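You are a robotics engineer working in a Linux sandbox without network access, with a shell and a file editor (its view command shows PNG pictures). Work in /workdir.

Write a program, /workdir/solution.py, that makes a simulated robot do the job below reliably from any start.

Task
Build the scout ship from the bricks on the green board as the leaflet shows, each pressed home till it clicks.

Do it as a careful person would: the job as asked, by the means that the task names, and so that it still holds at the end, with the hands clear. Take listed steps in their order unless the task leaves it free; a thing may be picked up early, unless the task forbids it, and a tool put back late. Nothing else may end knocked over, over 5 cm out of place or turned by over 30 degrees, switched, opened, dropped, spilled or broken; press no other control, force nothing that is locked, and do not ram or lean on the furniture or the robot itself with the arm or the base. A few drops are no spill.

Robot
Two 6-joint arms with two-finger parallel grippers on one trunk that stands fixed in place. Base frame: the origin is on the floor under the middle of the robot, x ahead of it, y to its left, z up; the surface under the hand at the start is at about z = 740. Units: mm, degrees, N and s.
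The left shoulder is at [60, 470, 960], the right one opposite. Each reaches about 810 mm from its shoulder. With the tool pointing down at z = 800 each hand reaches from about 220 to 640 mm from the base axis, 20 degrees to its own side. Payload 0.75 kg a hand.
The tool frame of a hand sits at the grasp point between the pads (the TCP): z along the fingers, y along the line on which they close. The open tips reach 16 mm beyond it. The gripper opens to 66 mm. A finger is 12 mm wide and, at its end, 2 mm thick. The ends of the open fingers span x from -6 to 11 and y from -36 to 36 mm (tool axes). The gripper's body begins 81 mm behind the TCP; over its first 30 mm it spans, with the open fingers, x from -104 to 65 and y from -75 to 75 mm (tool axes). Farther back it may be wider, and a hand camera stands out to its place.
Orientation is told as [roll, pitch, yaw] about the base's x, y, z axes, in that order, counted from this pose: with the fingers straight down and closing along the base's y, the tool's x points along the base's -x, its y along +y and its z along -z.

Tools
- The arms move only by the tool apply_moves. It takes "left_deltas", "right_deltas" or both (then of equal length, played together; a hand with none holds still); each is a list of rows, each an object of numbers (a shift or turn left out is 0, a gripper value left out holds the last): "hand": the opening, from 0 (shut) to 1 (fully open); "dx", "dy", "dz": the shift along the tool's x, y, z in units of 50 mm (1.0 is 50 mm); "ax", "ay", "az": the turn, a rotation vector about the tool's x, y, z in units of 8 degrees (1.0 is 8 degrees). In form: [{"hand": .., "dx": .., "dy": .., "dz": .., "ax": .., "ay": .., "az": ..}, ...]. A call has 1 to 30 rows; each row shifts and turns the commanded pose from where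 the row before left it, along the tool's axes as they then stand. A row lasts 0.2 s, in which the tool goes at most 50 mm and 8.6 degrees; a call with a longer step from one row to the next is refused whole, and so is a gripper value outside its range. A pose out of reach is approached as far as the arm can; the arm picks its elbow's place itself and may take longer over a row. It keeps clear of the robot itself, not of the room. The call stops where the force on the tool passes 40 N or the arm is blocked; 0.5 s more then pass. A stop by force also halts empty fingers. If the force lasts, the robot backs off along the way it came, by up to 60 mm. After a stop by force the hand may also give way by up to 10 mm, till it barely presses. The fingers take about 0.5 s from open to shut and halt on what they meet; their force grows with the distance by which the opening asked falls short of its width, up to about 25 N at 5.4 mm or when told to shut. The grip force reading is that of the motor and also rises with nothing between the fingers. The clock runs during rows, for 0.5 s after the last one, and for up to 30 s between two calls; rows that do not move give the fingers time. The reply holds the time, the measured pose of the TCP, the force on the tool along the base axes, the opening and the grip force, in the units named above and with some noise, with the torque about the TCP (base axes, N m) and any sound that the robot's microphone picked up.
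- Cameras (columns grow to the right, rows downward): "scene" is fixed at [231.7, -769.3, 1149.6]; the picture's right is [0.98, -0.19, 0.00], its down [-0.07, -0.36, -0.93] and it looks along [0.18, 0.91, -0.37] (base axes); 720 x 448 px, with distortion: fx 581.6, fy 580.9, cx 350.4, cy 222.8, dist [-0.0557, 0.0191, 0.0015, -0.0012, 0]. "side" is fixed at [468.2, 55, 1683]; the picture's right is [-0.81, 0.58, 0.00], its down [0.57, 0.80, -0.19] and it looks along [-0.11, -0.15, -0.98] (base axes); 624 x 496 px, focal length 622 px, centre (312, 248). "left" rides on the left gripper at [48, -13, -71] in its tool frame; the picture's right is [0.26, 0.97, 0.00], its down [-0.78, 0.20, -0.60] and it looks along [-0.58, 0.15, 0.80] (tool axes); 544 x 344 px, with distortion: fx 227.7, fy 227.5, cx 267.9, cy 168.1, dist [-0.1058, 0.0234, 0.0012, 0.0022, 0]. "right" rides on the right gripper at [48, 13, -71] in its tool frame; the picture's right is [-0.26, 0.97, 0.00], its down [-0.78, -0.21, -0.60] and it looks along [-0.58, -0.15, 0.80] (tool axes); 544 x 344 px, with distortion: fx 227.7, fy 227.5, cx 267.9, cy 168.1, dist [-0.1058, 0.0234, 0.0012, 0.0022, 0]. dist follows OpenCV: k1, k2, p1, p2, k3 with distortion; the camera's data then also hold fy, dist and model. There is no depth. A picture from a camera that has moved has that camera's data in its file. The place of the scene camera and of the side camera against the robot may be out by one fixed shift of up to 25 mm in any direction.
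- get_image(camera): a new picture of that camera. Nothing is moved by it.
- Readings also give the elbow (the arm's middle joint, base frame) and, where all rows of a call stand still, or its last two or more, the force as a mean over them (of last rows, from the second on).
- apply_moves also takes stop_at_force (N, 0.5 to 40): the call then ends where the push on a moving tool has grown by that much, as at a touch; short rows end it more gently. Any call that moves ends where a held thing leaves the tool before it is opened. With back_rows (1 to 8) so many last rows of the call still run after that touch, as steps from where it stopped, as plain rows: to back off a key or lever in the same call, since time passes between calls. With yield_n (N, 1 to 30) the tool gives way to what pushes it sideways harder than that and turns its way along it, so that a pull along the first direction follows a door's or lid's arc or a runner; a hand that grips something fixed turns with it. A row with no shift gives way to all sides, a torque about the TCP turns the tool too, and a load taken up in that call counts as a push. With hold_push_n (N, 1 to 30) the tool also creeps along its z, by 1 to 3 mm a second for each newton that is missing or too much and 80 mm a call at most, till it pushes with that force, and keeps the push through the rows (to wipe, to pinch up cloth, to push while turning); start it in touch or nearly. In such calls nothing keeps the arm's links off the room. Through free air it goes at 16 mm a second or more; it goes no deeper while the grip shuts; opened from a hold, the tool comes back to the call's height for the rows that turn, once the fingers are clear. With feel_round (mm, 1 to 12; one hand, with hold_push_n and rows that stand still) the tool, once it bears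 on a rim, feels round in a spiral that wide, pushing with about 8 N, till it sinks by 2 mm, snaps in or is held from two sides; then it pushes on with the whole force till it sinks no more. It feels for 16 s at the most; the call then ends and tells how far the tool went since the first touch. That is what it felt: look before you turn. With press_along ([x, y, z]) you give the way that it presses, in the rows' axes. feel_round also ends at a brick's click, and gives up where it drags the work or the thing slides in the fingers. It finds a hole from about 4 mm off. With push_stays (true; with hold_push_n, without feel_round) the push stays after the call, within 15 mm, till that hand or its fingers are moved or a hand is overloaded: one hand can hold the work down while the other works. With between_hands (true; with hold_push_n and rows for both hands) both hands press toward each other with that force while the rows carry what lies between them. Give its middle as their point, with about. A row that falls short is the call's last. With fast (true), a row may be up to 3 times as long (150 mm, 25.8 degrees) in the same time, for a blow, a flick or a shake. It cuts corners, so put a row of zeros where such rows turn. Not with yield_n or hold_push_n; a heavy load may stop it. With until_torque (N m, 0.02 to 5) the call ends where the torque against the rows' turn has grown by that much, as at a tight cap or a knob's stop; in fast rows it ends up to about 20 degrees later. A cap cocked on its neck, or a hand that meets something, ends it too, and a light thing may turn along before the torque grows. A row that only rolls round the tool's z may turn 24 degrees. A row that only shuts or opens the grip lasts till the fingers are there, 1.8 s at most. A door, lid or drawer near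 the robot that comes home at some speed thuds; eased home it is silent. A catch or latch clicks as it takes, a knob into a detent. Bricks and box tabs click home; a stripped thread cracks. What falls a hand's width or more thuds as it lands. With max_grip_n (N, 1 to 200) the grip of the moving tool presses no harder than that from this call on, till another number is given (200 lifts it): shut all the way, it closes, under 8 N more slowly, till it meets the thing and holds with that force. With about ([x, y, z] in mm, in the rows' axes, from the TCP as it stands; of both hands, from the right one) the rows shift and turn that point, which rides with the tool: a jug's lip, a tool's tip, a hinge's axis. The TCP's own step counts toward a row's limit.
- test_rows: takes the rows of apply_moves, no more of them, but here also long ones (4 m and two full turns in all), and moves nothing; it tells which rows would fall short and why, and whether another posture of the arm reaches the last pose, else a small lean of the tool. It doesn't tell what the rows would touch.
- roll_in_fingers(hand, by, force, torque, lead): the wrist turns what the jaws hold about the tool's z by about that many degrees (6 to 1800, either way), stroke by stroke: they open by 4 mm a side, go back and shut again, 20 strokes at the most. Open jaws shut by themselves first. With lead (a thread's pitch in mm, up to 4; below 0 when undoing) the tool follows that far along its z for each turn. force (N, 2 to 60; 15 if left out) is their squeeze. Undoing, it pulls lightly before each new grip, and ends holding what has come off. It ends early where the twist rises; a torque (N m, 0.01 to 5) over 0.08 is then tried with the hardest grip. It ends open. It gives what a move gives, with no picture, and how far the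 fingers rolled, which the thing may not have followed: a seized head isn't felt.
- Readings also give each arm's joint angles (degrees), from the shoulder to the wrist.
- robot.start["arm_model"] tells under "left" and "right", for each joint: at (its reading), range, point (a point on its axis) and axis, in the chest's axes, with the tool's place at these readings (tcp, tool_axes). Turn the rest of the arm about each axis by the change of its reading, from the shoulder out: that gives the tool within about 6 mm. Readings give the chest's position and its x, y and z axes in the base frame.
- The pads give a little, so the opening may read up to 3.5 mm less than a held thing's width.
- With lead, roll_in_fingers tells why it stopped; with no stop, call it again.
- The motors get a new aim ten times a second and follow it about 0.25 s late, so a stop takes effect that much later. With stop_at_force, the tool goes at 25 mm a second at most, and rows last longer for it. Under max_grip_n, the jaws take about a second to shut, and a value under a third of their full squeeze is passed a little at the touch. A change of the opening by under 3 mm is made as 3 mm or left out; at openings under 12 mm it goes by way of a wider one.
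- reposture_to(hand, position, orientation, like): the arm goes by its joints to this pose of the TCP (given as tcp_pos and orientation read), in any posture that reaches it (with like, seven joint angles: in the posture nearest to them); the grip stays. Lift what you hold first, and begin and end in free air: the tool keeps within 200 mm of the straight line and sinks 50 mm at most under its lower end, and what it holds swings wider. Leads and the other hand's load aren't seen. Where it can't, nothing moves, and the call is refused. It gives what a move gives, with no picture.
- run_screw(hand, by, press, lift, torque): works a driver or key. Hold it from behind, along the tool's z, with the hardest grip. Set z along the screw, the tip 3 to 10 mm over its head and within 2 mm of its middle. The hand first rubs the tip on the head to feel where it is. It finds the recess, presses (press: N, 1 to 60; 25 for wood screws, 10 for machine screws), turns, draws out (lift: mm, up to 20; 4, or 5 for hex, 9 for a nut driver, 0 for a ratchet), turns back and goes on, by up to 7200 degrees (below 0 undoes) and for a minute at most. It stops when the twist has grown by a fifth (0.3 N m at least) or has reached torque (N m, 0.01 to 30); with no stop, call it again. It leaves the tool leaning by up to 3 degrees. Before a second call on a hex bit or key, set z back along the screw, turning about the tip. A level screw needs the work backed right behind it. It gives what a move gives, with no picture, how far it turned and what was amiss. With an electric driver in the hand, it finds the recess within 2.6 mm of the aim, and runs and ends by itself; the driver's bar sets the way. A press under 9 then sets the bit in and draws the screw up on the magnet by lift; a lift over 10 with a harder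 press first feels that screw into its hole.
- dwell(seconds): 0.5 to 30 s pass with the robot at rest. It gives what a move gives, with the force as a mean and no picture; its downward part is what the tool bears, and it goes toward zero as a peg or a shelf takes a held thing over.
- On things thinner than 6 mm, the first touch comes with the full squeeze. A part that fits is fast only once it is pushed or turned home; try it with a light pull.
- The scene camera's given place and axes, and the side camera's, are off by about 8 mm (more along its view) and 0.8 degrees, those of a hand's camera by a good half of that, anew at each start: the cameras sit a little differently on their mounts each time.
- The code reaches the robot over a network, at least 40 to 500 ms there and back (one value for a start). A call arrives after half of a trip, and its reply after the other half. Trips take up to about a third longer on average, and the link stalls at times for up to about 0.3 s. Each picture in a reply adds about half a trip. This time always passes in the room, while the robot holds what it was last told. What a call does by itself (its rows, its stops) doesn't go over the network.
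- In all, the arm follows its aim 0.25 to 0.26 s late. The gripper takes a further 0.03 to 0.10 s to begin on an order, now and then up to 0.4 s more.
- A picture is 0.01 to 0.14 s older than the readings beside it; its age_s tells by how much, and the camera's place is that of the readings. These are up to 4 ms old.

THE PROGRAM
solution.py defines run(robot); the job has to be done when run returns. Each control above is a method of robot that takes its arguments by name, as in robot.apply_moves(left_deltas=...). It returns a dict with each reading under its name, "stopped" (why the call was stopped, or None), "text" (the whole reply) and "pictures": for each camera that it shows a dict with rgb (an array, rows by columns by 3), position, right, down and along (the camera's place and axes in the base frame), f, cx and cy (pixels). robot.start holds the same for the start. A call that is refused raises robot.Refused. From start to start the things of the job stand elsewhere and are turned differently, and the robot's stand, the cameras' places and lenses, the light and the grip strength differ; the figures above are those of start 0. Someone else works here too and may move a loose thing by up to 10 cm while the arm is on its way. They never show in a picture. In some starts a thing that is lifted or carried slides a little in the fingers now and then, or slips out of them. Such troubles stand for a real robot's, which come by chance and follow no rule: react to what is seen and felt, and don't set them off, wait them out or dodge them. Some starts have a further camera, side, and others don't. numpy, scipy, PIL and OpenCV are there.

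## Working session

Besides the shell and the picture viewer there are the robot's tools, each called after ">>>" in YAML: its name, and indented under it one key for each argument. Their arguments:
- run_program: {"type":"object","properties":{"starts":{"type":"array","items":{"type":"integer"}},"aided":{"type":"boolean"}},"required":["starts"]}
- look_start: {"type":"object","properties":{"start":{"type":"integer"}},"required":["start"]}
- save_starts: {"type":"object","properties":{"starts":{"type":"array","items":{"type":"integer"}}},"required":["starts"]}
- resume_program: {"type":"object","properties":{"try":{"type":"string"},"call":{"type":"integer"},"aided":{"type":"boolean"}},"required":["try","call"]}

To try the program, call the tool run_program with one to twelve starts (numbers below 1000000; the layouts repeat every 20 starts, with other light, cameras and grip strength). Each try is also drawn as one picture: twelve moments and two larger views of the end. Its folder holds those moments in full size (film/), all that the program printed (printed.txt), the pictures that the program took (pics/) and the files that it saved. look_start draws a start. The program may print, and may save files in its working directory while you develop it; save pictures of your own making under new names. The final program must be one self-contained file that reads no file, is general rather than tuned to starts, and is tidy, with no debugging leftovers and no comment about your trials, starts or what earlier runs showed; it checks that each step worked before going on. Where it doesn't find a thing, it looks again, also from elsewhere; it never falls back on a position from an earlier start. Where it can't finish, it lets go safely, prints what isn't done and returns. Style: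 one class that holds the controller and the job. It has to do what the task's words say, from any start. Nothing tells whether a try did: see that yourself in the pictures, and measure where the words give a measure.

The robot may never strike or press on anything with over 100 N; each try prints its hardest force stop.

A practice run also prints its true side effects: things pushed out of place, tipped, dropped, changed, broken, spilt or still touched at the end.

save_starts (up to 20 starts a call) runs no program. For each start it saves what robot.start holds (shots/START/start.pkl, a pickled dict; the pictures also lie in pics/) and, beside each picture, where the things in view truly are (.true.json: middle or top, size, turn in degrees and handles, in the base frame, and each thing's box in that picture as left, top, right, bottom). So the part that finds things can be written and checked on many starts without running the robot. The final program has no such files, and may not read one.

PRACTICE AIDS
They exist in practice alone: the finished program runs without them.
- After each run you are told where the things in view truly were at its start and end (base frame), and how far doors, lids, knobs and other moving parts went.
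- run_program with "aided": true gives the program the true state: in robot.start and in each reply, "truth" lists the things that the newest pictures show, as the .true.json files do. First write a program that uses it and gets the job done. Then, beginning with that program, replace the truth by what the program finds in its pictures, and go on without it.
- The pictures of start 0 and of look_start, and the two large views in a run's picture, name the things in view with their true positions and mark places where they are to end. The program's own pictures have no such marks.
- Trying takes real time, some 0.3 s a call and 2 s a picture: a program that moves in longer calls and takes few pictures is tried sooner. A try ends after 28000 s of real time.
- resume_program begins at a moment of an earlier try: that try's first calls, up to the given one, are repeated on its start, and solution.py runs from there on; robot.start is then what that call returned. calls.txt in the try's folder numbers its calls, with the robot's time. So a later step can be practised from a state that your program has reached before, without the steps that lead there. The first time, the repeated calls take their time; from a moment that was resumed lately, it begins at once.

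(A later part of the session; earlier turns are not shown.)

```bash
cd /workdir; wc -l src/*.py dev/*.py; cat src/a_geometry.py src/b_vision.py
```

```text
   126 src/a_geometry.py
   171 src/b_vision.py
   145 src/c_belief.py
   333 src/d_bricks.py
    98 src/e_room.py
   367 src/f_job.py
    12 dev/a1.py
    17 dev/a2.py
    33 dev/base.py
    20 dev/cal1.py
    11 dev/col.py
    29 dev/col2.py
    11 dev/crops.py
    25 dev/e1.py
    27 dev/e2.py
    34 dev/e3.py
    44 dev/e4.py
    37 dev/e5.py
    19 dev/e6.py
    35 dev/e7.py
    74 dev/fing.py
    11 dev/grid.py
    22 dev/k1.py
    22 dev/k2.py
    23 dev/ld.py
    25 dev/log.py
    66 dev/m0.py
    10 dev/mont.py
    10 dev/plat.py
    13 dev/s2.py
     7 dev/show.py
    11 dev/summ.py
     9 dev/sv.py
    18 dev/t1.py
    11 dev/t2.py
    27 dev/t3.py
    10 dev/t4.py
    38 dev/t5.py
     9 dev/t6.py
    14 dev/t7.py
    73 dev/v0.py
    42 dev/x1.py
  2139 total
"""Builds the scout ship from the loose bricks, guided by the two hand cameras.

Units are mm, degrees and N. A pose is a 4 x 4 matrix. A brick's frame lies in the
middle of its underside, with x along its length or the way its slope faces.
"""
from itertools import product
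from types import SimpleNamespace as Record

import cv2
import numpy as np
from scipy.spatial.transform import Rotation

# ---------------------------------------------------------------- frames


def turn(vector):
    return cv2.Rodrigues(np.radians(np.array(vector, float)))[0]


def about_x(angle):
    return turn([angle, 0, 0])


def about_y(angle):
    return turn([0, angle, 0])


def about_z(angle):
    return turn([0, 0, angle])


def frame(rotation=np.eye(3), origin=(0, 0, 0)):
    pose = np.eye(4)
    pose[:3, :3], pose[:3, 3] = rotation, origin
    return pose


def shifted(x=0, y=0, z=0):
    return frame(origin=(x, y, z))


def inverse(pose):
    return frame(pose[:3, :3].T, -pose[:3, :3].T @ pose[:3, 3])


def moved(step):
    """The pose made by a shift and a rotation vector."""
    return frame(turn(step[3:]), step[:3])


def step_between(first, second):
    """The shift and rotation vector that lead from one pose to another, in the first's axes."""
    change = inverse(first) @ second
    return np.r_[change[:3, 3], Rotation.from_matrix(change[:3, :3]).as_rotvec(degrees=True)]


def carry(pose, points):
    return points @ pose[:3, :3].T + pose[:3, 3]


def unit(vectors):
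    return vectors / np.maximum(np.linalg.norm(vectors, axis=-1, keepdims=True), 1e-9)


def angle_between(first, second):
    return np.degrees(np.arccos(np.clip(unit(first) @ unit(second), -1, 1)))


def tilt_of(pose):
    return angle_between(pose[:3, 2], UP)


def heading_of(pose):
    return np.degrees(np.arctan2(pose[1, 0], pose[0, 0]))


def box_distance(points, half):
    """Signed distance of points from a box centred on the origin."""
    beyond = np.abs(points[..., :len(half)]) - half
    return np.linalg.norm(np.maximum(beyond, 0), axis=-1) + np.minimum(beyond.max(-1), 0)


UP = np.array([0., 0., 1.])
DOWN = np.diag([-1., 1., -1.])

# ---------------------------------------------------------------- the arms

HANDS = ("left", "right")
SHOULDER = {"left": np.array([60., 470., 960.]), "right": np.array([60., -470., 960.])}
UPPER_ARM, UPPER_ARM_BEND, FOREARM, WRIST_TO_TCP = 305.82, 11.2, 300., 199.8
MOUNT = {"left": moved([48.05, -12.7, -71.8, -31.15, -23.97, 72.43]),
         "right": moved([48.15, 12.9, -71.1, -25.68, -33.38, 100.8])}
FULL_OPENING, TIP = 66., 16.


def forward(hand, joints):
    base, shoulder, elbow, twist, pitch, roll = joints
    swing = about_z(base)
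    forearm = swing @ about_y(shoulder + elbow)
    wrist = UPPER_ARM * swing @ about_y(shoulder + UPPER_ARM_BEND)[:, 2] + FOREARM * forearm[:, 2]
    tool = forearm @ about_z(twist) @ about_y(pitch) @ about_z(roll)
    return frame(tool, SHOULDER[hand] + wrist + WRIST_TO_TCP * tool[:, 2])


def backward(hand, pose):
    """The elbow-up joint angles that reach a pose, or None."""
    wrist = pose[:3, 3] - WRIST_TO_TCP * pose[:3, 2] - SHOULDER[hand]
    span = np.linalg.norm(wrist)
    if not 100 < span < UPPER_ARM + FOREARM:
        return None
    base = np.degrees(np.arctan2(wrist[1], wrist[0]))
    slant = angle_between(wrist, UP)
    squares = UPPER_ARM ** 2 - FOREARM ** 2
    upper = slant - np.degrees(np.arccos((span ** 2 + squares) / (2 * UPPER_ARM * span)))
    fore = slant + np.degrees(np.arccos((span ** 2 - squares) / (2 * FOREARM * span)))
    rest = (about_z(base) @ about_y(fore)).T @ pose[:3, :3]
    wrist_angles = np.degrees([np.arctan2(rest[1, 2], rest[0, 2]), np.arccos(np.clip(rest[2, 2], -1, 1)),
                               np.arctan2(rest[2, 1], -rest[2, 0])])
    return np.r_[base, upper - UPPER_ARM_BEND, fore - upper + UPPER_ARM_BEND, wrist_angles]


def finger_points(opening, side, heights):
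    """Corners of one finger's cross-sections at these distances behind its tip (tool axes)."""
    return np.array([[x, side * (opening / 2 + y), TIP - h] for h in heights
                     for x in (9.43 + .204 * h, -.31 - .36 * h) for y in (.1 * h, 2.2 + .422 * h)])

# ---------------------------------------------------------------- pictures

MAT_COLOUR = np.array([.70, 1., .865])


def make_view(picture, hand, joints, opening):
    focal = np.array([picture["f"], picture.get("fy", picture["f"])], float)
    return Record(hand=hand, joints=joints, opening=opening, rgb=picture["rgb"].astype(np.float32), focal=focal,
                  centre=np.array([picture["cx"], picture["cy"]], float) - .5,
                  lens=np.array(picture.get("dist", np.zeros(5)), float))


def project(view, points):
    """Pixels of points given in the camera's axes."""
    depth = np.maximum(points[..., 2], 1.)
    x, y = points[..., 0] / depth, points[..., 1] / depth
    r = np.minimum(x * x + y * y, 4)
    k1, k2, p1, p2, k3 = view.lens
    gain = 1 + r * (k1 + r * (k2 + r * k3))
    bent = np.stack([x * gain + 2 * p1 * x * y + p2 * (r + 2 * x * x),
                     y * gain + 2 * p2 * x * y + p1 * (r + 2 * y * y)], -1)
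    return bent * view.focal + view.centre


def sight_lines(view, pixels):
    """Unit directions, in the camera's axes, of pixels."""
    flat = ((pixels - view.centre) / view.focal).reshape(-1, 1, 2)
    flat = cv2.undistortPoints(flat, np.eye(3), view.lens).reshape(pixels.shape)
    return unit(np.concatenate([flat, np.ones_like(flat[..., :1])], -1))


def sample(image, pixels, outside=None):
    places = pixels.reshape(-1, pixels.shape[-2], 2).astype(np.float32)
    border = dict(borderMode=cv2.BORDER_REPLICATE) if outside is None else dict(borderValue=outside)
    return cv2.remap(image, places, None, cv2.INTER_LINEAR, **border).reshape(pixels.shape[:-1] + image.shape[2:])


def mat_colour(rgb):
    """Colour of the greenest large patch of a picture, and the share of the picture that it covers."""
    smooth = cv2.blur(rgb, (5, 5))[::2, ::2].reshape(-1, 3)
    lit = smooth[smooth[:, 1] > 45]
    if len(lit) < 500:
        return MAT_COLOUR * 128, 0.
    green = np.log(lit + 5) @ [-.75, 1, -.25]
    patch = green > np.percentile(green, 96) - .1
    return np.median(lit[patch], 0), patch.sum() / len(smooth) * (np.median(green[patch]) > .08)


def balance(view, mat):
    """Adds maps of redness, blueness, brightness and greenness, freed of the camera's colour cast."""
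    level = np.log(cv2.GaussianBlur(view.rgb, (0, 0), .6) * (MAT_COLOUR / mat).astype(np.float32) + .05)
    view.red, view.blue = level[..., 0] - level[..., 1], level[..., 2] - level[..., 1]
    view.green = -.75 * view.red - .25 * view.blue
    view.bright = level.max(-1)
    on_mat = (np.abs(view.green - .27) < .06) & (np.abs(view.blue + .13) < .1)
    if on_mat.sum() > 2000:
        view.bright -= np.median(view.bright[on_mat])


def cover(mask, view, points, margin=2):
    """Paints the outline of a convex body (camera axes) into a mask."""
    outline = cv2.convexHull(np.round(np.clip(project(view, points), -3000, 3000)).astype(np.int32))
    cv2.fillConvexPoly(mask, outline, 1)
    if margin:
        cv2.polylines(mask, [outline], True, 1, 2 * margin)


def paint_slab(mask, view, seen, half, value=1):
    """Paints a flat rectangle into a mask, as far as it lies in front of the camera."""
    pixels = np.stack(np.meshgrid(*[np.arange(0., size, 2) + .5 for size in mask.shape[::-1]]), -1)
    eye, lines = inverse(seen)[:3, 3], sight_lines(view, pixels) @ seen[:3, :3]
    inside = box_distance(eye + lines * eye[2] / np.maximum(-lines[..., 2:], 1e-6), half) < 0
    mask[cv2.resize(inside.astype(np.uint8), mask.shape[::-1]) > 0] = value


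def finger_mask(view, mount):
    mask = np.zeros(view.rgb.shape[:2], np.float32)
    for side in (-1, 1):
        cover(mask, view, carry(inverse(mount), finger_points(view.opening, side, (0, 40, 80))))
        knuckle = np.array([[x, side * (view.opening / 2 + y), z]
                            for x, y, z in product((-30, 0, 22), (8, 38), (-32, -50, -75))])
        cover(mask, view, carry(inverse(mount), knuckle))
    return mask


def edge_pixels(view, seen, edges):
    """Pixels of edge samples and their normals, which point away from the body."""
    pixels = project(view, carry(seen, edges.points))
    along = unit(project(view, carry(seen, edges.points + .2 * edges.along)) - pixels)
    normals = along[:, ::-1] * [1, -1]
    outward = project(view, carry(seen, edges.points + .2 * edges.outward)) - pixels
    return pixels, normals * np.where((outward * normals).sum(1) < 0, -1, 1)[:, None]


def strongest_step(image, pixels, normals, reach):
    """Offset and size of the best edge along each normal: a fall of a plain map, any change of a colour one."""
    offsets = np.arange(-reach - 1.5, reach + 1.51, .5)
    across = normals[:, None, None, ::-1] * [1, -1] * np.array([-1., 0., 1.])[:, None]
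    profile = sample(image, pixels[:, None, None] + offsets[:, None, None] * normals[:, None, None] + across).mean(2)
    fall = profile[:, :-4] - profile[:, 4:]
    if fall.ndim == 3:
        fall = np.linalg.norm(fall, axis=-1)
    best, rows = fall[:, 1:-1].argmax(1) + 1, np.arange(len(fall))
    before, peak, after = fall[rows, best - 1], fall[rows, best], fall[rows, best + 1]
    fine = np.clip((before - after) / np.minimum(before - 2 * peak + after, -1e-6), -1, 1) / 4
    return offsets[best + 2] + fine, peak * (peak >= np.maximum(before, after))


def edge_terms(view, image, seen, edges, reach, least, hidden):
    """Normal equations for a step of the pose `seen` (thing in camera) that lays its edges on the picture's."""
    pixels, normals = edge_pixels(view, seen, edges)
    offsets, strength = strongest_step(image, pixels, normals, reach)
    free = sample(hidden, np.stack([pixels, pixels + (offsets + 2)[:, None] * normals,
                                    pixels + (offsets - 2)[:, None] * normals]), 1).max(0) < .1
    nudges = np.concatenate([np.broadcast_to(np.eye(3)[:, None], (3, len(pixels), 3)),
                             np.radians(np.cross(np.eye(3)[:, None], edges.points))])
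    slopes = ((project(view, carry(seen, edges.points + .01 * nudges)) - pixels) * normals).sum(-1).T / .01
    found = free & (strength > least)
    weights = found * edges.weight / (1 + (offsets / (.4 * reach)) ** 2) ** 2
    return Record(matrix=slopes.T @ (slopes * weights[:, None]), vector=slopes.T @ (weights * offsets),
                  free=free.sum(), hits=(found & (np.abs(offsets) < 1)).sum())


def slab_edges(half, levels, eye, spacing, noise):
    """Samples on the outline of a flat rectangle; `levels` are its heights on the sides away from and toward `eye`."""
    points, along, outward = [], [], []
    for axis, side in product((0, 1), (-1, 1)):
        normal, tangent = np.eye(3)[axis] * side, np.eye(3)[1 - axis]
        level = levels[int(eye @ normal > half[axis])]
        for t in np.arange(spacing, half[1 - axis], spacing):
            points += [normal * half[axis] + tangent * t * sign + UP * level for sign in (-1, 1)]
            along += [tangent] * 2
            outward += [normal] * 2
    return Record(points=np.array(points), along=np.array(along), outward=np.array(outward), weight=noise ** -2)


def finger_edges(opening):
    """Samples on the outline of both fingertips as the hand's camera sees them (tool axes)."""
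    points, along, outward = [], [], []
    for side in (-1, 1):
        corners = finger_points(opening, side, (0, 28))
        for first, last, count, away in ((0, 2, 7, [0, 0, 1]), (1, 5, 14, [1, side * .3, .4]),
                                         (2, 6, 14, [-1, -side * .3, .4])):
            span = corners[last] - corners[first]
            points += [corners[first] + span * t for t in np.linspace(.15, .85, count)]
            along += [unit(span)] * count
            outward += [away] * count
    return Record(points=np.array(points), along=np.array(along), outward=np.array(outward, float), weight=2.)


def fit_mount(views):
    """The camera's pose in the tool frame, from where the fingertips show; None if they aren't found."""
    nominal, first = MOUNT[views[0].hand], views[0]
    shade = cv2.GaussianBlur(np.clip(first.bright, -1.1, -.2), (0, 0), 1.5)
    shifts = np.stack(np.meshgrid(*[np.arange(-45., 46., 1.5)] * 2), -1).reshape(-1, 1, 2)
    guesses = []
    for depth in range(-20, 21, 4):
        pixels, normals = edge_pixels(first, inverse(nominal @ shifted(z=depth)), finger_edges(first.opening))
        score = (sample(shade, shifts + pixels + 2.5 * normals) - sample(shade, shifts + pixels - 2.5 * normals)).sum(1)
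        slide = -shifts[score.argmax(), 0] * (90 - depth) / first.focal
        guesses.append((score.max(), nominal @ shifted(*slide, depth)))
    mount = max(guesses, key=lambda guess: guess[0])[1]
    prior = np.diag(np.repeat([8., .4], 3) ** -2.)
    for reach in (8, 6, 4, 3, 2, 2, 2):
        terms = [edge_terms(view, -view.rgb.mean(-1), inverse(mount), finger_edges(view.opening), reach, 10,
                            np.zeros_like(view.bright)) for view in views]
        off = step_between(np.eye(4), mount @ inverse(nominal))
        step = np.linalg.solve(sum(t.matrix for t in terms) + prior, sum(t.vector for t in terms) + prior @ off)
        mount = inverse(moved(step)) @ mount
    return mount if sum(t.hits for t in terms) > .5 * sum(t.free for t in terms) else None
```

```bash
cd /workdir; cat src/c_belief.py src/d_bricks.py
```

```text
# ---------------------------------------------------------------- where the hands, the board and the plate are

TABLE_TOP, BOARD_TOP, PLATE_THICKNESS = 740., 748., 3.2
BOARD_HALF, MAT_HALF, PLATE_HALF = np.array([200., 110.]), np.array([194., 103.9]), np.array([40., 32.])
# One Kalman filter holds, for each hand, its joint offsets, a fixed shift, the error of its camera
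# mount and a drift that is forgotten as the arm moves; and x, y and heading of the board and the plate.
PART = {"left": slice(0, 21), "right": slice(21, 42), "board": slice(42, 45), "plate": slice(45, 48)}
DRIFT = np.repeat([.7, .3], 3)
LEVEL = {"board": BOARD_TOP, "plate": BOARD_TOP + PLATE_THICKNESS}


def new_belief():
    hand = np.r_[.7, .7, .7, 2.5, 1.5, 2.5, 3, 3, 3, .4, .4, .4, .3, .3, .3, DRIFT]
    return Record(mean=np.zeros(48), spread=np.diag(np.r_[hand, hand, np.ones(6)] ** 2), mount=dict(MOUNT),
                  known=set(), last={})


def tool_pose(mean, hand, joints):
    """Where the tool truly is when the motors read these angles."""
    errors = mean[PART[hand]]
    pose = forward(hand, joints + errors[:6])
    return frame(turn(errors[18:]) @ pose[:3, :3], pose[:3, 3] + errors[6:9] + errors[15:18])


def joints_for(mean, hand, pose):
    """The motor angles that truly bring the tool to a pose, or None."""
    errors = mean[PART[hand]]
    joints = backward(hand, frame(turn(-errors[18:]) @ pose[:3, :3], pose[:3, 3] - errors[6:9] - errors[15:18]))
    return None if joints is None else joints - errors[:6]


def camera_pose(belief, view, mean=None):
    mean = belief.mean if mean is None else mean
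    return tool_pose(mean, view.hand, view.joints) @ belief.mount[view.hand] @ moved(mean[PART[view.hand]][9:15])


def slab_pose(mean, name):
    x, y, heading = mean[PART[name]]
    return frame(about_z(heading), (x, y, LEVEL[name]))


def set_slab(belief, name, place, spread):
    part = PART[name]
    belief.mean[part] = place
    belief.spread[part, :] = belief.spread[:, part] = 0
    belief.spread[part, part] = np.diag(np.square(spread))
    belief.known.add(name)


def age(belief, view):
    """Lets the belief loosen by how far the hand has gone since its last picture."""
    now = forward(view.hand, view.joints)
    step = step_between(belief.last.get(view.hand, now), now)
    belief.last[view.hand] = now
    keep = np.exp(-(np.linalg.norm(step[:3]) + np.linalg.norm(step[3:]) + 2) / 250)
    drift = np.arange(48)[PART[view.hand]][15:]
    belief.mean[drift] *= keep
    belief.spread[drift, :] *= keep
    belief.spread[:, drift] *= keep
    belief.spread[drift, drift] += (1 - keep ** 2) * DRIFT ** 2
    for name, creep in (("board", [.1, .1, .02]), ("plate", [.2, .2, .2])):
        belief.spread[PART[name], PART[name]] += np.diag(np.square(creep))


def absorb(belief, view, names, reaches):
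    """Corrects the belief by the outlines of the named slabs; returns how well each of them fits."""
    def seen(mean, name):
        return inverse(camera_pose(belief, view, mean)) @ slab_pose(mean, name)

    mean, sureness = belief.mean.copy(), np.linalg.inv(belief.spread)
    lever, fits = {}, {}
    for name in names:
        lever[name] = np.zeros((6, 48))
        for i in np.r_[PART[view.hand], PART[name]]:
            lever[name][:, i] = step_between(seen(mean, name), seen(mean + .01 * np.eye(48)[i], name)) / .01
    for reach in reaches:
        matrix, vector = sureness.copy(), sureness @ (belief.mean - mean)
        for name in names:
            pose = seen(mean, name)
            eye = inverse(pose)[:3, 3]
            if name == "board":
                edges, image = slab_edges(MAT_HALF, (0, 0), eye, 5, 2.), view.green
            else:
                edges, image = slab_edges(PLATE_HALF, (.4, -1.2), eye, 2, 1.), -view.green
            fits[name] = edge_terms(view, image, pose, edges, reach, .07, view.hidden)
            matrix += lever[name].T @ fits[name].matrix @ lever[name]
            vector += lever[name].T @ fits[name].vector
        mean += np.linalg.solve(matrix, vector)
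    belief.mean, belief.spread = mean, np.linalg.inv(matrix)
    return fits


def ground_grid(centre, half, cell, level):
    xs, ys = (np.arange(-h, h + .1, cell) + c for c, h in zip(centre, half))
    return np.stack(np.broadcast_arrays(xs[None, :], ys[:, None], level), -1)


def on_ground(belief, view, image, grid):
    """A picture's map laid out on points of the table, and where the picture shows these."""
    points = carry(inverse(camera_pose(belief, view)), grid)
    pixels = project(view, points)
    shown = (sample(view.hidden, pixels, 1) < .1) & (points[..., 2] > .55 * np.linalg.norm(points, axis=-1))
    return sample(image, pixels) * shown, shown


def best_rectangle(votes, grid, half, band):
    """Score, x, y and heading of the rectangle that holds the most votes and has the fewest around it."""
    cell = grid[0, 1, 0] - grid[0, 0, 0]
    size = cell * np.ceil((np.hypot(*half) + band) / cell)
    patch, found = ground_grid((0, 0), (size, size), cell, 0.), []
    for heading in range(0, 180, 3):
        distance = box_distance(patch @ about_z(heading), half)
        kernel = ((distance < 0) * 2. - (distance < band)).astype(np.float32)
        score = cv2.filter2D(votes.astype(np.float32), -1, kernel, borderType=cv2.BORDER_CONSTANT)
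        at = np.unravel_index(score.argmax(), score.shape)
        found.append((score[at] / (distance < 0).sum(), *grid[at][:2], heading))
    return max(found)


def greenness(view):
    """+1 on the mat, -1 off it."""
    return np.clip((view.green - .15) / .06, -1, 1)


def find_board(belief, views):
    grid = ground_grid((420, 0), (400, 650), 5, BOARD_TOP)
    maps = [on_ground(belief, view, np.maximum(greenness(view), -.7), grid) for view in views]
    votes = sum(m for m, _ in maps) / np.maximum(sum(shown for _, shown in maps), 1)
    score, x, y, heading = best_rectangle(votes, grid, MAT_HALF, 30)
    far_side = about_z(heading)[:2, 1] @ [x, y] > 0
    return score, (x, y, heading if far_side else heading - 180)


def find_plate(belief, views):
    board = slab_pose(belief.mean, "board")
    grid = ground_grid(board[:2, 3], (250, 250), 2.5, LEVEL["plate"])
    maps = []
    for view in views:
        grey = (np.hypot(view.red, view.blue - .02) < .15) & (view.bright > -.8)
        maps.append(on_ground(belief, view, (grey * 2. - 1).astype(np.float32), grid))
    votes = sum(m for m, _ in maps) / np.maximum(sum(shown for _, shown in maps), 1)
    votes[carry(inverse(board), grid)[..., 1] > BOARD_HALF[1]] = 0
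    score, *place = best_rectangle(votes, grid, PLATE_HALF, 8)
    return score, place

# ---------------------------------------------------------------- bricks

HEIGHT, LIP, WALL, STUD_RADIUS, STUD_HEIGHT = 9.6, 1.7, 1.4, 2.4, 1.7
MIDDLE = np.array([0, 0, HEIGHT / 2])
HOLLOW, STUD_TOP, STUD_SIDE = 8, 9, 10


def make_shape(length, sloped=False):
    """A brick two studs wide: its faces, samples on its edges, its studs and the turns that leave it alike."""
    half = np.array([4 * length - .1, 7.9])
    front = [(half[0], LIP), (0, HEIGHT)] if sloped else [(half[0], HEIGHT)]
    profile = np.array([(-half[0], 0), (half[0], 0), *front, (-half[0], HEIGHT)])
    count = len(profile)
    rings = [np.insert(profile, 1, side * half[1], axis=1) for side in (-1, 1)]
    sides = np.roll(rings[0], -1, 0) - rings[0]
    normals = np.vstack([unit(np.cross([0, 1, 0], sides)), [[0, -1, 0], [0, 1, 0]]])
    lines = [(rings[0][i], rings[1][i], (i - 1) % count, i) for i in range(count)]
    lines += [(rings[k][i], rings[k][(i + 1) % count], i, count + k) for k in (0, 1) for i in range(count)]
    samples = []
    for first, last, *faces in lines:
        pieces = int(np.ceil(np.linalg.norm(last - first) / 2))
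        samples += [(first + (last - first) * (i + .5) / pieces, (last - first) / pieces, faces) for i in range(pieces)]
    points, spans, faces = map(np.array, zip(*samples))
    studs = np.array([(x, y) for x in np.arange(4 - 4 * length, 0 if sloped else 4 * length, 8.) for y in (-4, 4)])
    spokes = np.array([about_z(angle)[:, 0] for angle in range(0, 360, 45)] * len(studs))
    rims = np.repeat(np.c_[studs, np.full(len(studs), HEIGHT + STUD_HEIGHT)], 8, 0) + STUD_RADIUS * spokes
    corners = np.vstack(rings)
    rests = [UP, np.array([0., 1., 0.]), np.array([1., 0., 0.])]
    rests += [np.array([0., -1., 0.]), about_y(-140)[:, 2], -UP] if sloped else [-UP]
    return Record(half=half, sloped=sloped, normals=normals, offsets=(corners @ normals.T).max(0), corners=corners,
                  points=points, spans=spans, faces=faces, studs=studs, rims=rims, spokes=spokes,
                  hull=np.vstack([corners, rims]), radius=np.hypot(*half), rests=rests,
                  tubes=np.array([(x, 0) for x in np.arange(8 - 4 * length, 4 * length, 8.)]),
                  alike=[0] if sloped else [0, 90, 180, 270] if length == 2 else [0, 180])


SHAPES = {"2x2": make_shape(2), "2x3": make_shape(3), "2x4": make_shape(4), "slope": make_shape(2, sloped=True)}


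def colour_score(view, colour):
    """Above 0 where a pixel has this colour; it is sure from 1 on."""
    red, blue, bright = view.red, view.blue, view.bright
    margins = {
        "red": lambda: [(red + blue - .25) / .1, (.25 - blue) / .1, (blue + .42) / .1],
        "orange": lambda: [(red - .48) / .07, (-blue - .35) / .1],
        "yellow": lambda: [(-blue - .62) / .1, (.5 - red) / .07],
        "blue": lambda: [(blue - .12) / .1, (.06 - red) / .1],
        "purple": lambda: [(blue - .2) / .1, (red - .12) / .1],
        "white": lambda: [(blue + .16) / .05, (.12 - blue) / .05, (red + .17) / .07, (.14 - red) / .05,
                          (bright - view.on_plate * view.plate_bright) / .15],
        "black": lambda: [(-.7 - bright) / .25, (.35 - np.abs(blue)) / .1, (.35 - red) / .1,
                          np.maximum((.2 - view.green) / .07, (-.95 - bright) / .2)],
        "sheen": lambda: [view.on_mat * 2 - 1, (.13 - view.green) / .05, (.35 - np.abs(blue)) / .1, (.4 - red) / .1,
                          (.15 - bright) / .1],
        "ground": lambda: [np.maximum(np.minimum((view.green - .17) / .05, (.02 - blue) / .07),
                                      np.min([(-blue - .14) / .05, (blue + .62) / .1, (.44 - red) / .07], 0))],
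    }
    return np.clip(np.min(margins[colour](), 0), -1, 1)


def evidence(view, colour):
    """+1 where the picture shows this colour, -1 where it shows the ground, 0 where it can't tell."""
    own = colour_score(view, colour)
    if colour == "black":
        own = np.maximum(own, colour_score(view, "sheen"))
    against = np.maximum(colour_score(view, "ground"), .15)
    return (np.where(own > -1, np.maximum(own, 0) + np.minimum(own, 0) * against, -against)
            * (1 - view.hidden)).astype(np.float32)


def cast(shape, eye, lines):
    """For sight lines from `eye` (brick frame): the face that each meets (-1: none) and where."""
    closing = lines @ shape.normals.T
    closing[np.abs(closing) < 1e-9] = 1e-9
    reach = (shape.offsets - shape.normals @ eye) / closing
    entering = np.where(closing < 0, reach, -np.inf)
    hit = entering.max(1) < np.where(closing > 0, reach, np.inf).min(1)
    return np.where(hit, entering.argmax(1), -1), eye + lines * np.maximum(entering.max(1), 0)[:, None]


def through_studs(shape, eye, lines, radius=STUD_RADIUS):
    """For sight lines: whether each passes through a stud, and whether it enters by the stud's top."""
    rise = np.where(np.abs(lines[:, 2:]) < 1e-6, 1e-6, lines[:, 2:])
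    top, foot = ((eye + lines * (level - eye[2]) / rise)[:, None, :2] - shape.studs
                 for level in (HEIGHT + STUD_HEIGHT, HEIGHT))
    span = foot - top
    share = np.clip(-(top * span).sum(-1) / np.maximum((span * span).sum(-1), 1e-9), 0, 1)
    return ((np.linalg.norm(top + share[..., None] * span, axis=-1) < radius).any(1),
            (np.linalg.norm(top, axis=-1) < radius).any(1) & (eye[2] > HEIGHT))


def brick_edges(shape, eye, creases):
    """Samples on a brick's outline as seen from `eye`, with or without the creases inside it."""
    facing = (shape.normals @ eye > shape.offsets)[shape.faces]
    outline = facing[:, 0] != facing[:, 1]
    keep = (facing.any(1) if creases else outline) & ~through_studs(shape, eye, unit(shape.points - eye))[0]
    lines = unit(shape.rims - eye)
    proud = (cast(shape, eye, lines)[0] < 0) & ~through_studs(shape, eye, lines, STUD_RADIUS - .1)[0] | \
        (cast(shape, eye, lines)[0] < 0) & (shape.spokes @ (MIDDLE - eye) * (eye[2] - HEIGHT) > 0)
    return Record(points=np.vstack([shape.points[keep], shape.rims[proud]]),
                  along=np.vstack([unit(shape.spans[keep]), np.cross(UP, shape.spokes[proud])]),
                  outward=np.vstack([shape.normals[shape.faces[keep]].sum(1), shape.spokes[proud] + UP]),
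                  weight=np.r_[np.where(outline[keep], 1., .3), np.full(proud.sum(), .3)])


def patches(shape, eye, lines):
    """For sight lines: a number for each evenly lit part of the brick that they meet, -1 where they miss it."""
    face, points = cast(shape, eye, lines)
    part = face.copy()
    hollow = (face == 0) & (box_distance(points, shape.half - WALL) < 0)
    tube = np.linalg.norm(points[:, None, :2] - shape.tubes, axis=-1).min(1)
    part[hollow & (np.abs(tube - 2.83) > .45)] = HOLLOW
    studded, on_top = through_studs(shape, eye, lines)
    studded &= (face < 0) | (eye[2] > HEIGHT)
    part[studded] = np.where(on_top[studded], STUD_TOP, STUD_SIDE)
    return part


def make_sighting(view, camera, colour, centre, radius):
    """The part of a picture round a point of the table, made ready for fitting a brick of this colour."""
    point = carry(inverse(camera), centre)
    pixel, size = project(view, point), view.focal[0] * radius / max(point[2], 40)
    low = np.clip(pixel - size, 0, view.rgb.shape[1::-1]).astype(int)
    high = np.clip(pixel + size + 1, 0, view.rgb.shape[1::-1]).astype(int)
    pixels = np.stack(np.meshgrid(*map(np.arange, low, high)), -1).reshape(-1, 2)
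    proof = evidence(view, colour)
    smooth = cv2.GaussianBlur(view.rgb, (0, 0), .5)
    at = pixels[:, 1], pixels[:, 0]
    return Record(view=view, camera=camera, evidence=proof, smooth=smooth, pixels=pixels, votes=proof[at],
                  lines=sight_lines(view, pixels.astype(float)) if len(pixels) else np.zeros((0, 3)),
                  tones=np.log(smooth[at] + 25), free=view.hidden[at] < .5, scale=view.focal[0] / max(point[2], 40))


def blob_pixel(sighting):
    """The middle of the strongest patch of the wanted colour, or None."""
    mask = np.zeros(sighting.evidence.shape, np.uint8)
    mask[sighting.pixels[:, 1], sighting.pixels[:, 0]] = sighting.votes > .3
    count, _, stats, middles = cv2.connectedComponentsWithStats(cv2.morphologyEx(mask, cv2.MORPH_OPEN, np.ones((3, 3))))
    if count < 2 or stats[1:, cv2.CC_STAT_AREA].max() < 40 * sighting.scale ** 2:
        return None
    return middles[1 + stats[1:, cv2.CC_STAT_AREA].argmax()]


def attitudes(shape, flat):
    """Rotations that cover the ways a brick can rest on level ground, or else all the ways it can lean."""
    if flat:
        ups = shape.rests
    else:
        rings = ((18, 8), (36, 12), (54, 16), (72, 16), (108, 16), (126, 16), (144, 12), (162, 8))
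        ups = [about_z(360 * i / count) @ about_y(tilt)[:, 2] for tilt, count in rings
               for i in range(count // len(shape.alike))]
    leans = [Rotation.align_vectors(UP, up)[0].as_matrix() for up in ups]
    return np.array([about_z(heading) @ lean for lean in leans for heading in range(0, 360, 10 if flat else 15)])


def rough_poses(shape, sightings, centre, turns, count):
    """The likeliest unlike poses, out of these rotations, of a brick whose middle lies near `centre`."""
    score, pad = np.zeros(len(turns)), 110
    for sighting in sightings:
        view, to_camera = sighting.view, inverse(sighting.camera)
        middle = carry(to_camera, centre)
        flatten = (project(view, middle + to_camera[:3, :3].T) - project(view, middle)).T @ turns
        pixels, steps = (np.einsum("hij,kj->hki", flatten, v) for v in (shape.points - MIDDLE, shape.spans))
        facing = ((sighting.camera[:3, 3] - centre) @ turns @ shape.normals.T > shape.offsets - shape.normals @ MIDDLE)
        facing = facing[:, shape.faces]
        outline = facing[..., 0] != facing[..., 1]
        normals = steps[..., ::-1] * [1, -1]
        normals *= np.sign((normals * pixels).sum(-1, keepdims=True))
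        area = normals[..., 0] * outline
        swept = (normals * pixels).sum(-1, keepdims=True) * outline[..., None]
        pixels = pixels - (pixels * swept).sum(1, keepdims=True) / swept.sum(1, keepdims=True) / 1.5
        blob = blob_pixel(sighting)
        origin, size = tuple(map(float, project(view, middle) if blob is None else blob)), (2 * pad + 1,) * 2
        summed = cv2.getRectSubPix(sighting.evidence, size, origin).cumsum(1)
        summed -= summed[:, [pad]]
        patch = cv2.getRectSubPix(sighting.smooth, size, origin)
        slopes = np.stack([cv2.Sobel(patch, -1, 1, 0), cv2.Sobel(patch, -1, 0, 1)], -1) / 8
        change = np.array([np.linalg.norm(slopes @ about_z(22.5 * k)[:2, 0], axis=-1) for k in range(8)])
        ridges = np.array([cv2.GaussianBlur(c / (c + 6), (0, 0), 1) for c in change])
        slot = np.round(np.degrees(np.arctan2(normals[..., 1], normals[..., 0])) / 22.5).astype(int) % 8
        length = np.linalg.norm(steps, axis=-1) * np.where(outline, 1, .5) * facing.any(-1)
        x, y = np.moveaxis(np.clip(np.round(pixels).astype(int), 12 - pad, pad - 12) + pad, -1, 0)
        slides = np.round(np.array([-1.6, -.8, 0, .8, 1.6]) * sighting.scale).astype(int)
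        score += np.max([(summed[y + j, x + i] * area + 3 * (ridges[slot, y + j, x + i] - .3) * length).sum(1)
                         for i, j in product(slides, slides)], 0) / sighting.scale ** 2
    poses = []
    for best in np.argsort(-score):
        pose = frame(turns[best], centre - turns[best] @ MIDDLE)
        if all(turn_between(shape, pose, other) > 28 for other in poses):
            poses.append(pose)
        if len(poses) == count:
            break
    return poses


def turn_between(shape, first, second):
    traces = [np.trace((first[:3, :3] @ about_z(angle)).T @ second[:3, :3]) for angle in shape.alike]
    return np.degrees(np.arccos(np.clip((max(traces) - 1) / 2, -1, 1)))


def brick_terms(shape, sighting, seen, reach):
    """Edge terms of a brick: from afar by its colour's outline, from near by all its edges."""
    close = reach <= 2
    edges = brick_edges(shape, inverse(seen)[:3, 3], close)
    image, least = (sighting.smooth, 9) if close else (sighting.evidence, .3)
    return edge_terms(sighting.view, image, seen, edges, reach, least, sighting.view.hidden)


def refine(shape, sightings, pose, prior=None, reaches=(7, 5, 4, 3, 2, 2, 1.5)):
    """The brick's pose that best fits the pictures, each trusted to a fraction of a mm and the last most.

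    A prior is a pose and a matrix that weighs the step to it.
    """
    for reach in reaches:
        matrix, vector = np.diag(np.repeat([3., 12.], 3) ** -2.), np.zeros(6)
        for sighting in sightings:
            terms = brick_terms(shape, sighting, inverse(sighting.camera) @ pose, reach)
            doubt = np.diag(np.repeat([.05 if sighting is sightings[-1] else .3, .2], 3) ** 2)
            soften = np.linalg.inv(np.eye(6) + terms.matrix @ doubt)
            matrix, vector = matrix + soften @ terms.matrix, vector + soften @ terms.vector
        if prior is not None:
            matrix, vector = matrix + prior[1], vector + prior[1] @ step_between(pose, prior[0])
        pose = pose @ moved(np.linalg.solve(matrix, vector))
    return pose


def likeness(shape, sighting, seen):
    """How well a brick at this pose explains a picture, in square mm of its outline."""
    eye = inverse(seen)[:3, 3]
    part = patches(shape, eye, sighting.lines @ seen[:3, :3])
    score, typical = np.where(part == HOLLOW, np.maximum(sighting.votes, .5), sighting.votes)[part >= 0].sum(), {}
    for number in np.unique(part[(part >= 0) & sighting.free]):
        tones = sighting.tones[(part == number) & sighting.free]
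        typical[number] = np.median(tones, 0)
        uneven = np.square(tones - typical[number]).mean(1)
        score -= .7 * (uneven / (uneven + (.25 if number in (HOLLOW, STUD_SIDE) else .1) ** 2)).sum()
        score -= .15 * len(tones) * (number in (HOLLOW, STUD_SIDE))
    if HOLLOW in typical and 0 in typical:
        score += (part == HOLLOW).sum() * np.clip((typical[0].max() - typical[HOLLOW].max() - .25) / .3, -.8, .2)
    edges = brick_edges(shape, eye, True)
    pixels, normals = edge_pixels(sighting.view, seen, edges)
    offsets, strength = strongest_step(sighting.smooth, pixels, normals, 1.5)
    support = strength / (strength + 12) * np.exp(-offsets ** 2) - .3
    support *= edges.weight * (sample(sighting.view.hidden, pixels[None], 1)[0] < .5)
    return score / sighting.scale ** 2 + 3 * support.sum()


def resting(shape, pose, level):
    """The pose lowered onto level ground, with a weight that leaves it free only to slide and turn there."""
    pose = shifted(z=level - carry(pose, shape.hull)[:, 2].min()) @ pose
    up = np.outer(pose[2, :3], pose[2, :3])
    weight = np.zeros((6, 6))
    weight[:3, :3], weight[3:, 3:] = up / .4 ** 2, (np.eye(3) - up) / .3 ** 2
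    return pose, weight


def fit_brick(shape, sightings, centre, levels, may_lean):
    """Poses that a brick near `centre` may have, flat on one of the levels or leaning, the likeliest first."""
    fits = []
    for flat in (True, False):
        for rough in rough_poses(shape, sightings, centre, attitudes(shape, flat), 8 if flat or may_lean else 3):
            for pose in [rough] if shape.sloped else [rough, rough @ frame(about_x(180), 2 * MIDDLE)]:
                if flat:
                    lowest = carry(pose, shape.hull)[:, 2].min()
                    prior = resting(shape, pose, min(levels, key=lambda level: abs(level - lowest)))
                    pose, cost = refine(shape, sightings, prior[0], prior), 0
                else:
                    pose = refine(shape, sightings, pose)
                    cost = (8 if may_lean else 30) + 6 * max(min(levels) - 1.5 - carry(pose, shape.hull)[:, 2].min(), 0)
                score = np.mean([likeness(shape, s, inverse(s.camera) @ pose) for s in sightings]) - cost
                fits.append(Record(pose=pose, score=score, flat=flat))
    return sorted(fits, key=lambda fit: -fit.score)


def crossing(sightings, level):
    """The point that the colour blobs of the pictures show, near this height; None if there is no blob."""
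    matrix, vector, count = np.diag([1e-6, 1e-6, .02]), np.array([0, 0, .02 * level]), 0
    for sighting in sightings:
        pixel = blob_pixel(sighting)
        if pixel is not None:
            line = sighting.camera[:3, :3] @ sight_lines(sighting.view, pixel)
            across = np.eye(3) - np.outer(line, line)
            matrix, vector, count = matrix + across, vector + across @ sighting.camera[:3, 3], count + 1
    return np.linalg.solve(matrix, vector) if count else None


def colour_blobs(view, colour):
    """Points just above the board where a picture shows a brick-sized patch of this colour."""
    mask = ((colour_score(view, colour) > .3) & (view.hidden < .5)).astype(np.uint8)
    count, _, stats, middles = cv2.connectedComponentsWithStats(cv2.morphologyEx(mask, cv2.MORPH_OPEN, np.ones((3, 3))))
    centres = []
    for (*_, width, height, area), middle in zip(stats[1:], middles[1:]):
        line = sight_lines(view, middle)
        sight = view.pose[:3, :3] @ line
        if sight[2] < -.35:
            distance = (BOARD_TOP + 4 - view.pose[2, 3]) / sight[2]
            size = (distance * line[2] / view.focal[0]) ** 2 * line[2]
            if 70 < area * size < (900 if colour == "white" else 520) and max(width, height) ** 2 < 4 * area:
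                centres.append(view.pose[:3, 3] + distance * sight)
    return centres


def in_plain_view(view, point, within):
    """Whether a brick at this point would show whole in a picture, and near enough."""
    points = carry(inverse(view.pose), point + 12 * np.vstack([np.eye(3), -np.eye(3), np.zeros(3)]))
    return (points[:, 2].min() > .6 * np.linalg.norm(points[-1]) and np.linalg.norm(points[-1]) < within
            and sample(view.hidden, project(view, points)[None], 1).max() < .1)


def squared(pose, intended):
    """A brick's pose in the tool frame once the closing fingers have centred it and lined it up."""
    closing = intended[1, :3]
    axes = Rotation.align_vectors([0, 1, 0], pose[:3, :3] @ closing)[0].as_matrix() @ pose[:3, :3]
    return frame(axes, carry(pose, MIDDLE) * [1, 0, 1] - axes @ MIDDLE)


def fit_held(shape, sighting, pose):
    """The pose in the tool frame of a brick between the fingers, which may have slid, and its likeness."""
    def fitted(start, looseness):
        to_brick = np.kron(np.eye(2), start[:3, :3].T)
        weight = to_brick @ np.diag(np.array([3, .3, .5 * looseness, 1, 1.5 * looseness, 1]) ** -2.) @ to_brick.T
        found = refine(shape, [sighting], start, (start, weight), (5, 4, 3, 2, 2, 1.5))
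        return found, likeness(shape, sighting, inverse(sighting.camera) @ found)

    best = fitted(pose, 1)
    for x, z, pitch in product((-4, 0, 4), (0, 3), (-12, 0, 12)):
        middle = carry(pose, MIDDLE)
        found, score = fitted(frame(about_y(pitch), middle + [x, 0, z]) @ shifted(*-middle) @ pose, 4)
        if score > best[1] + 12:
            best = found, score - 11
    return best
```

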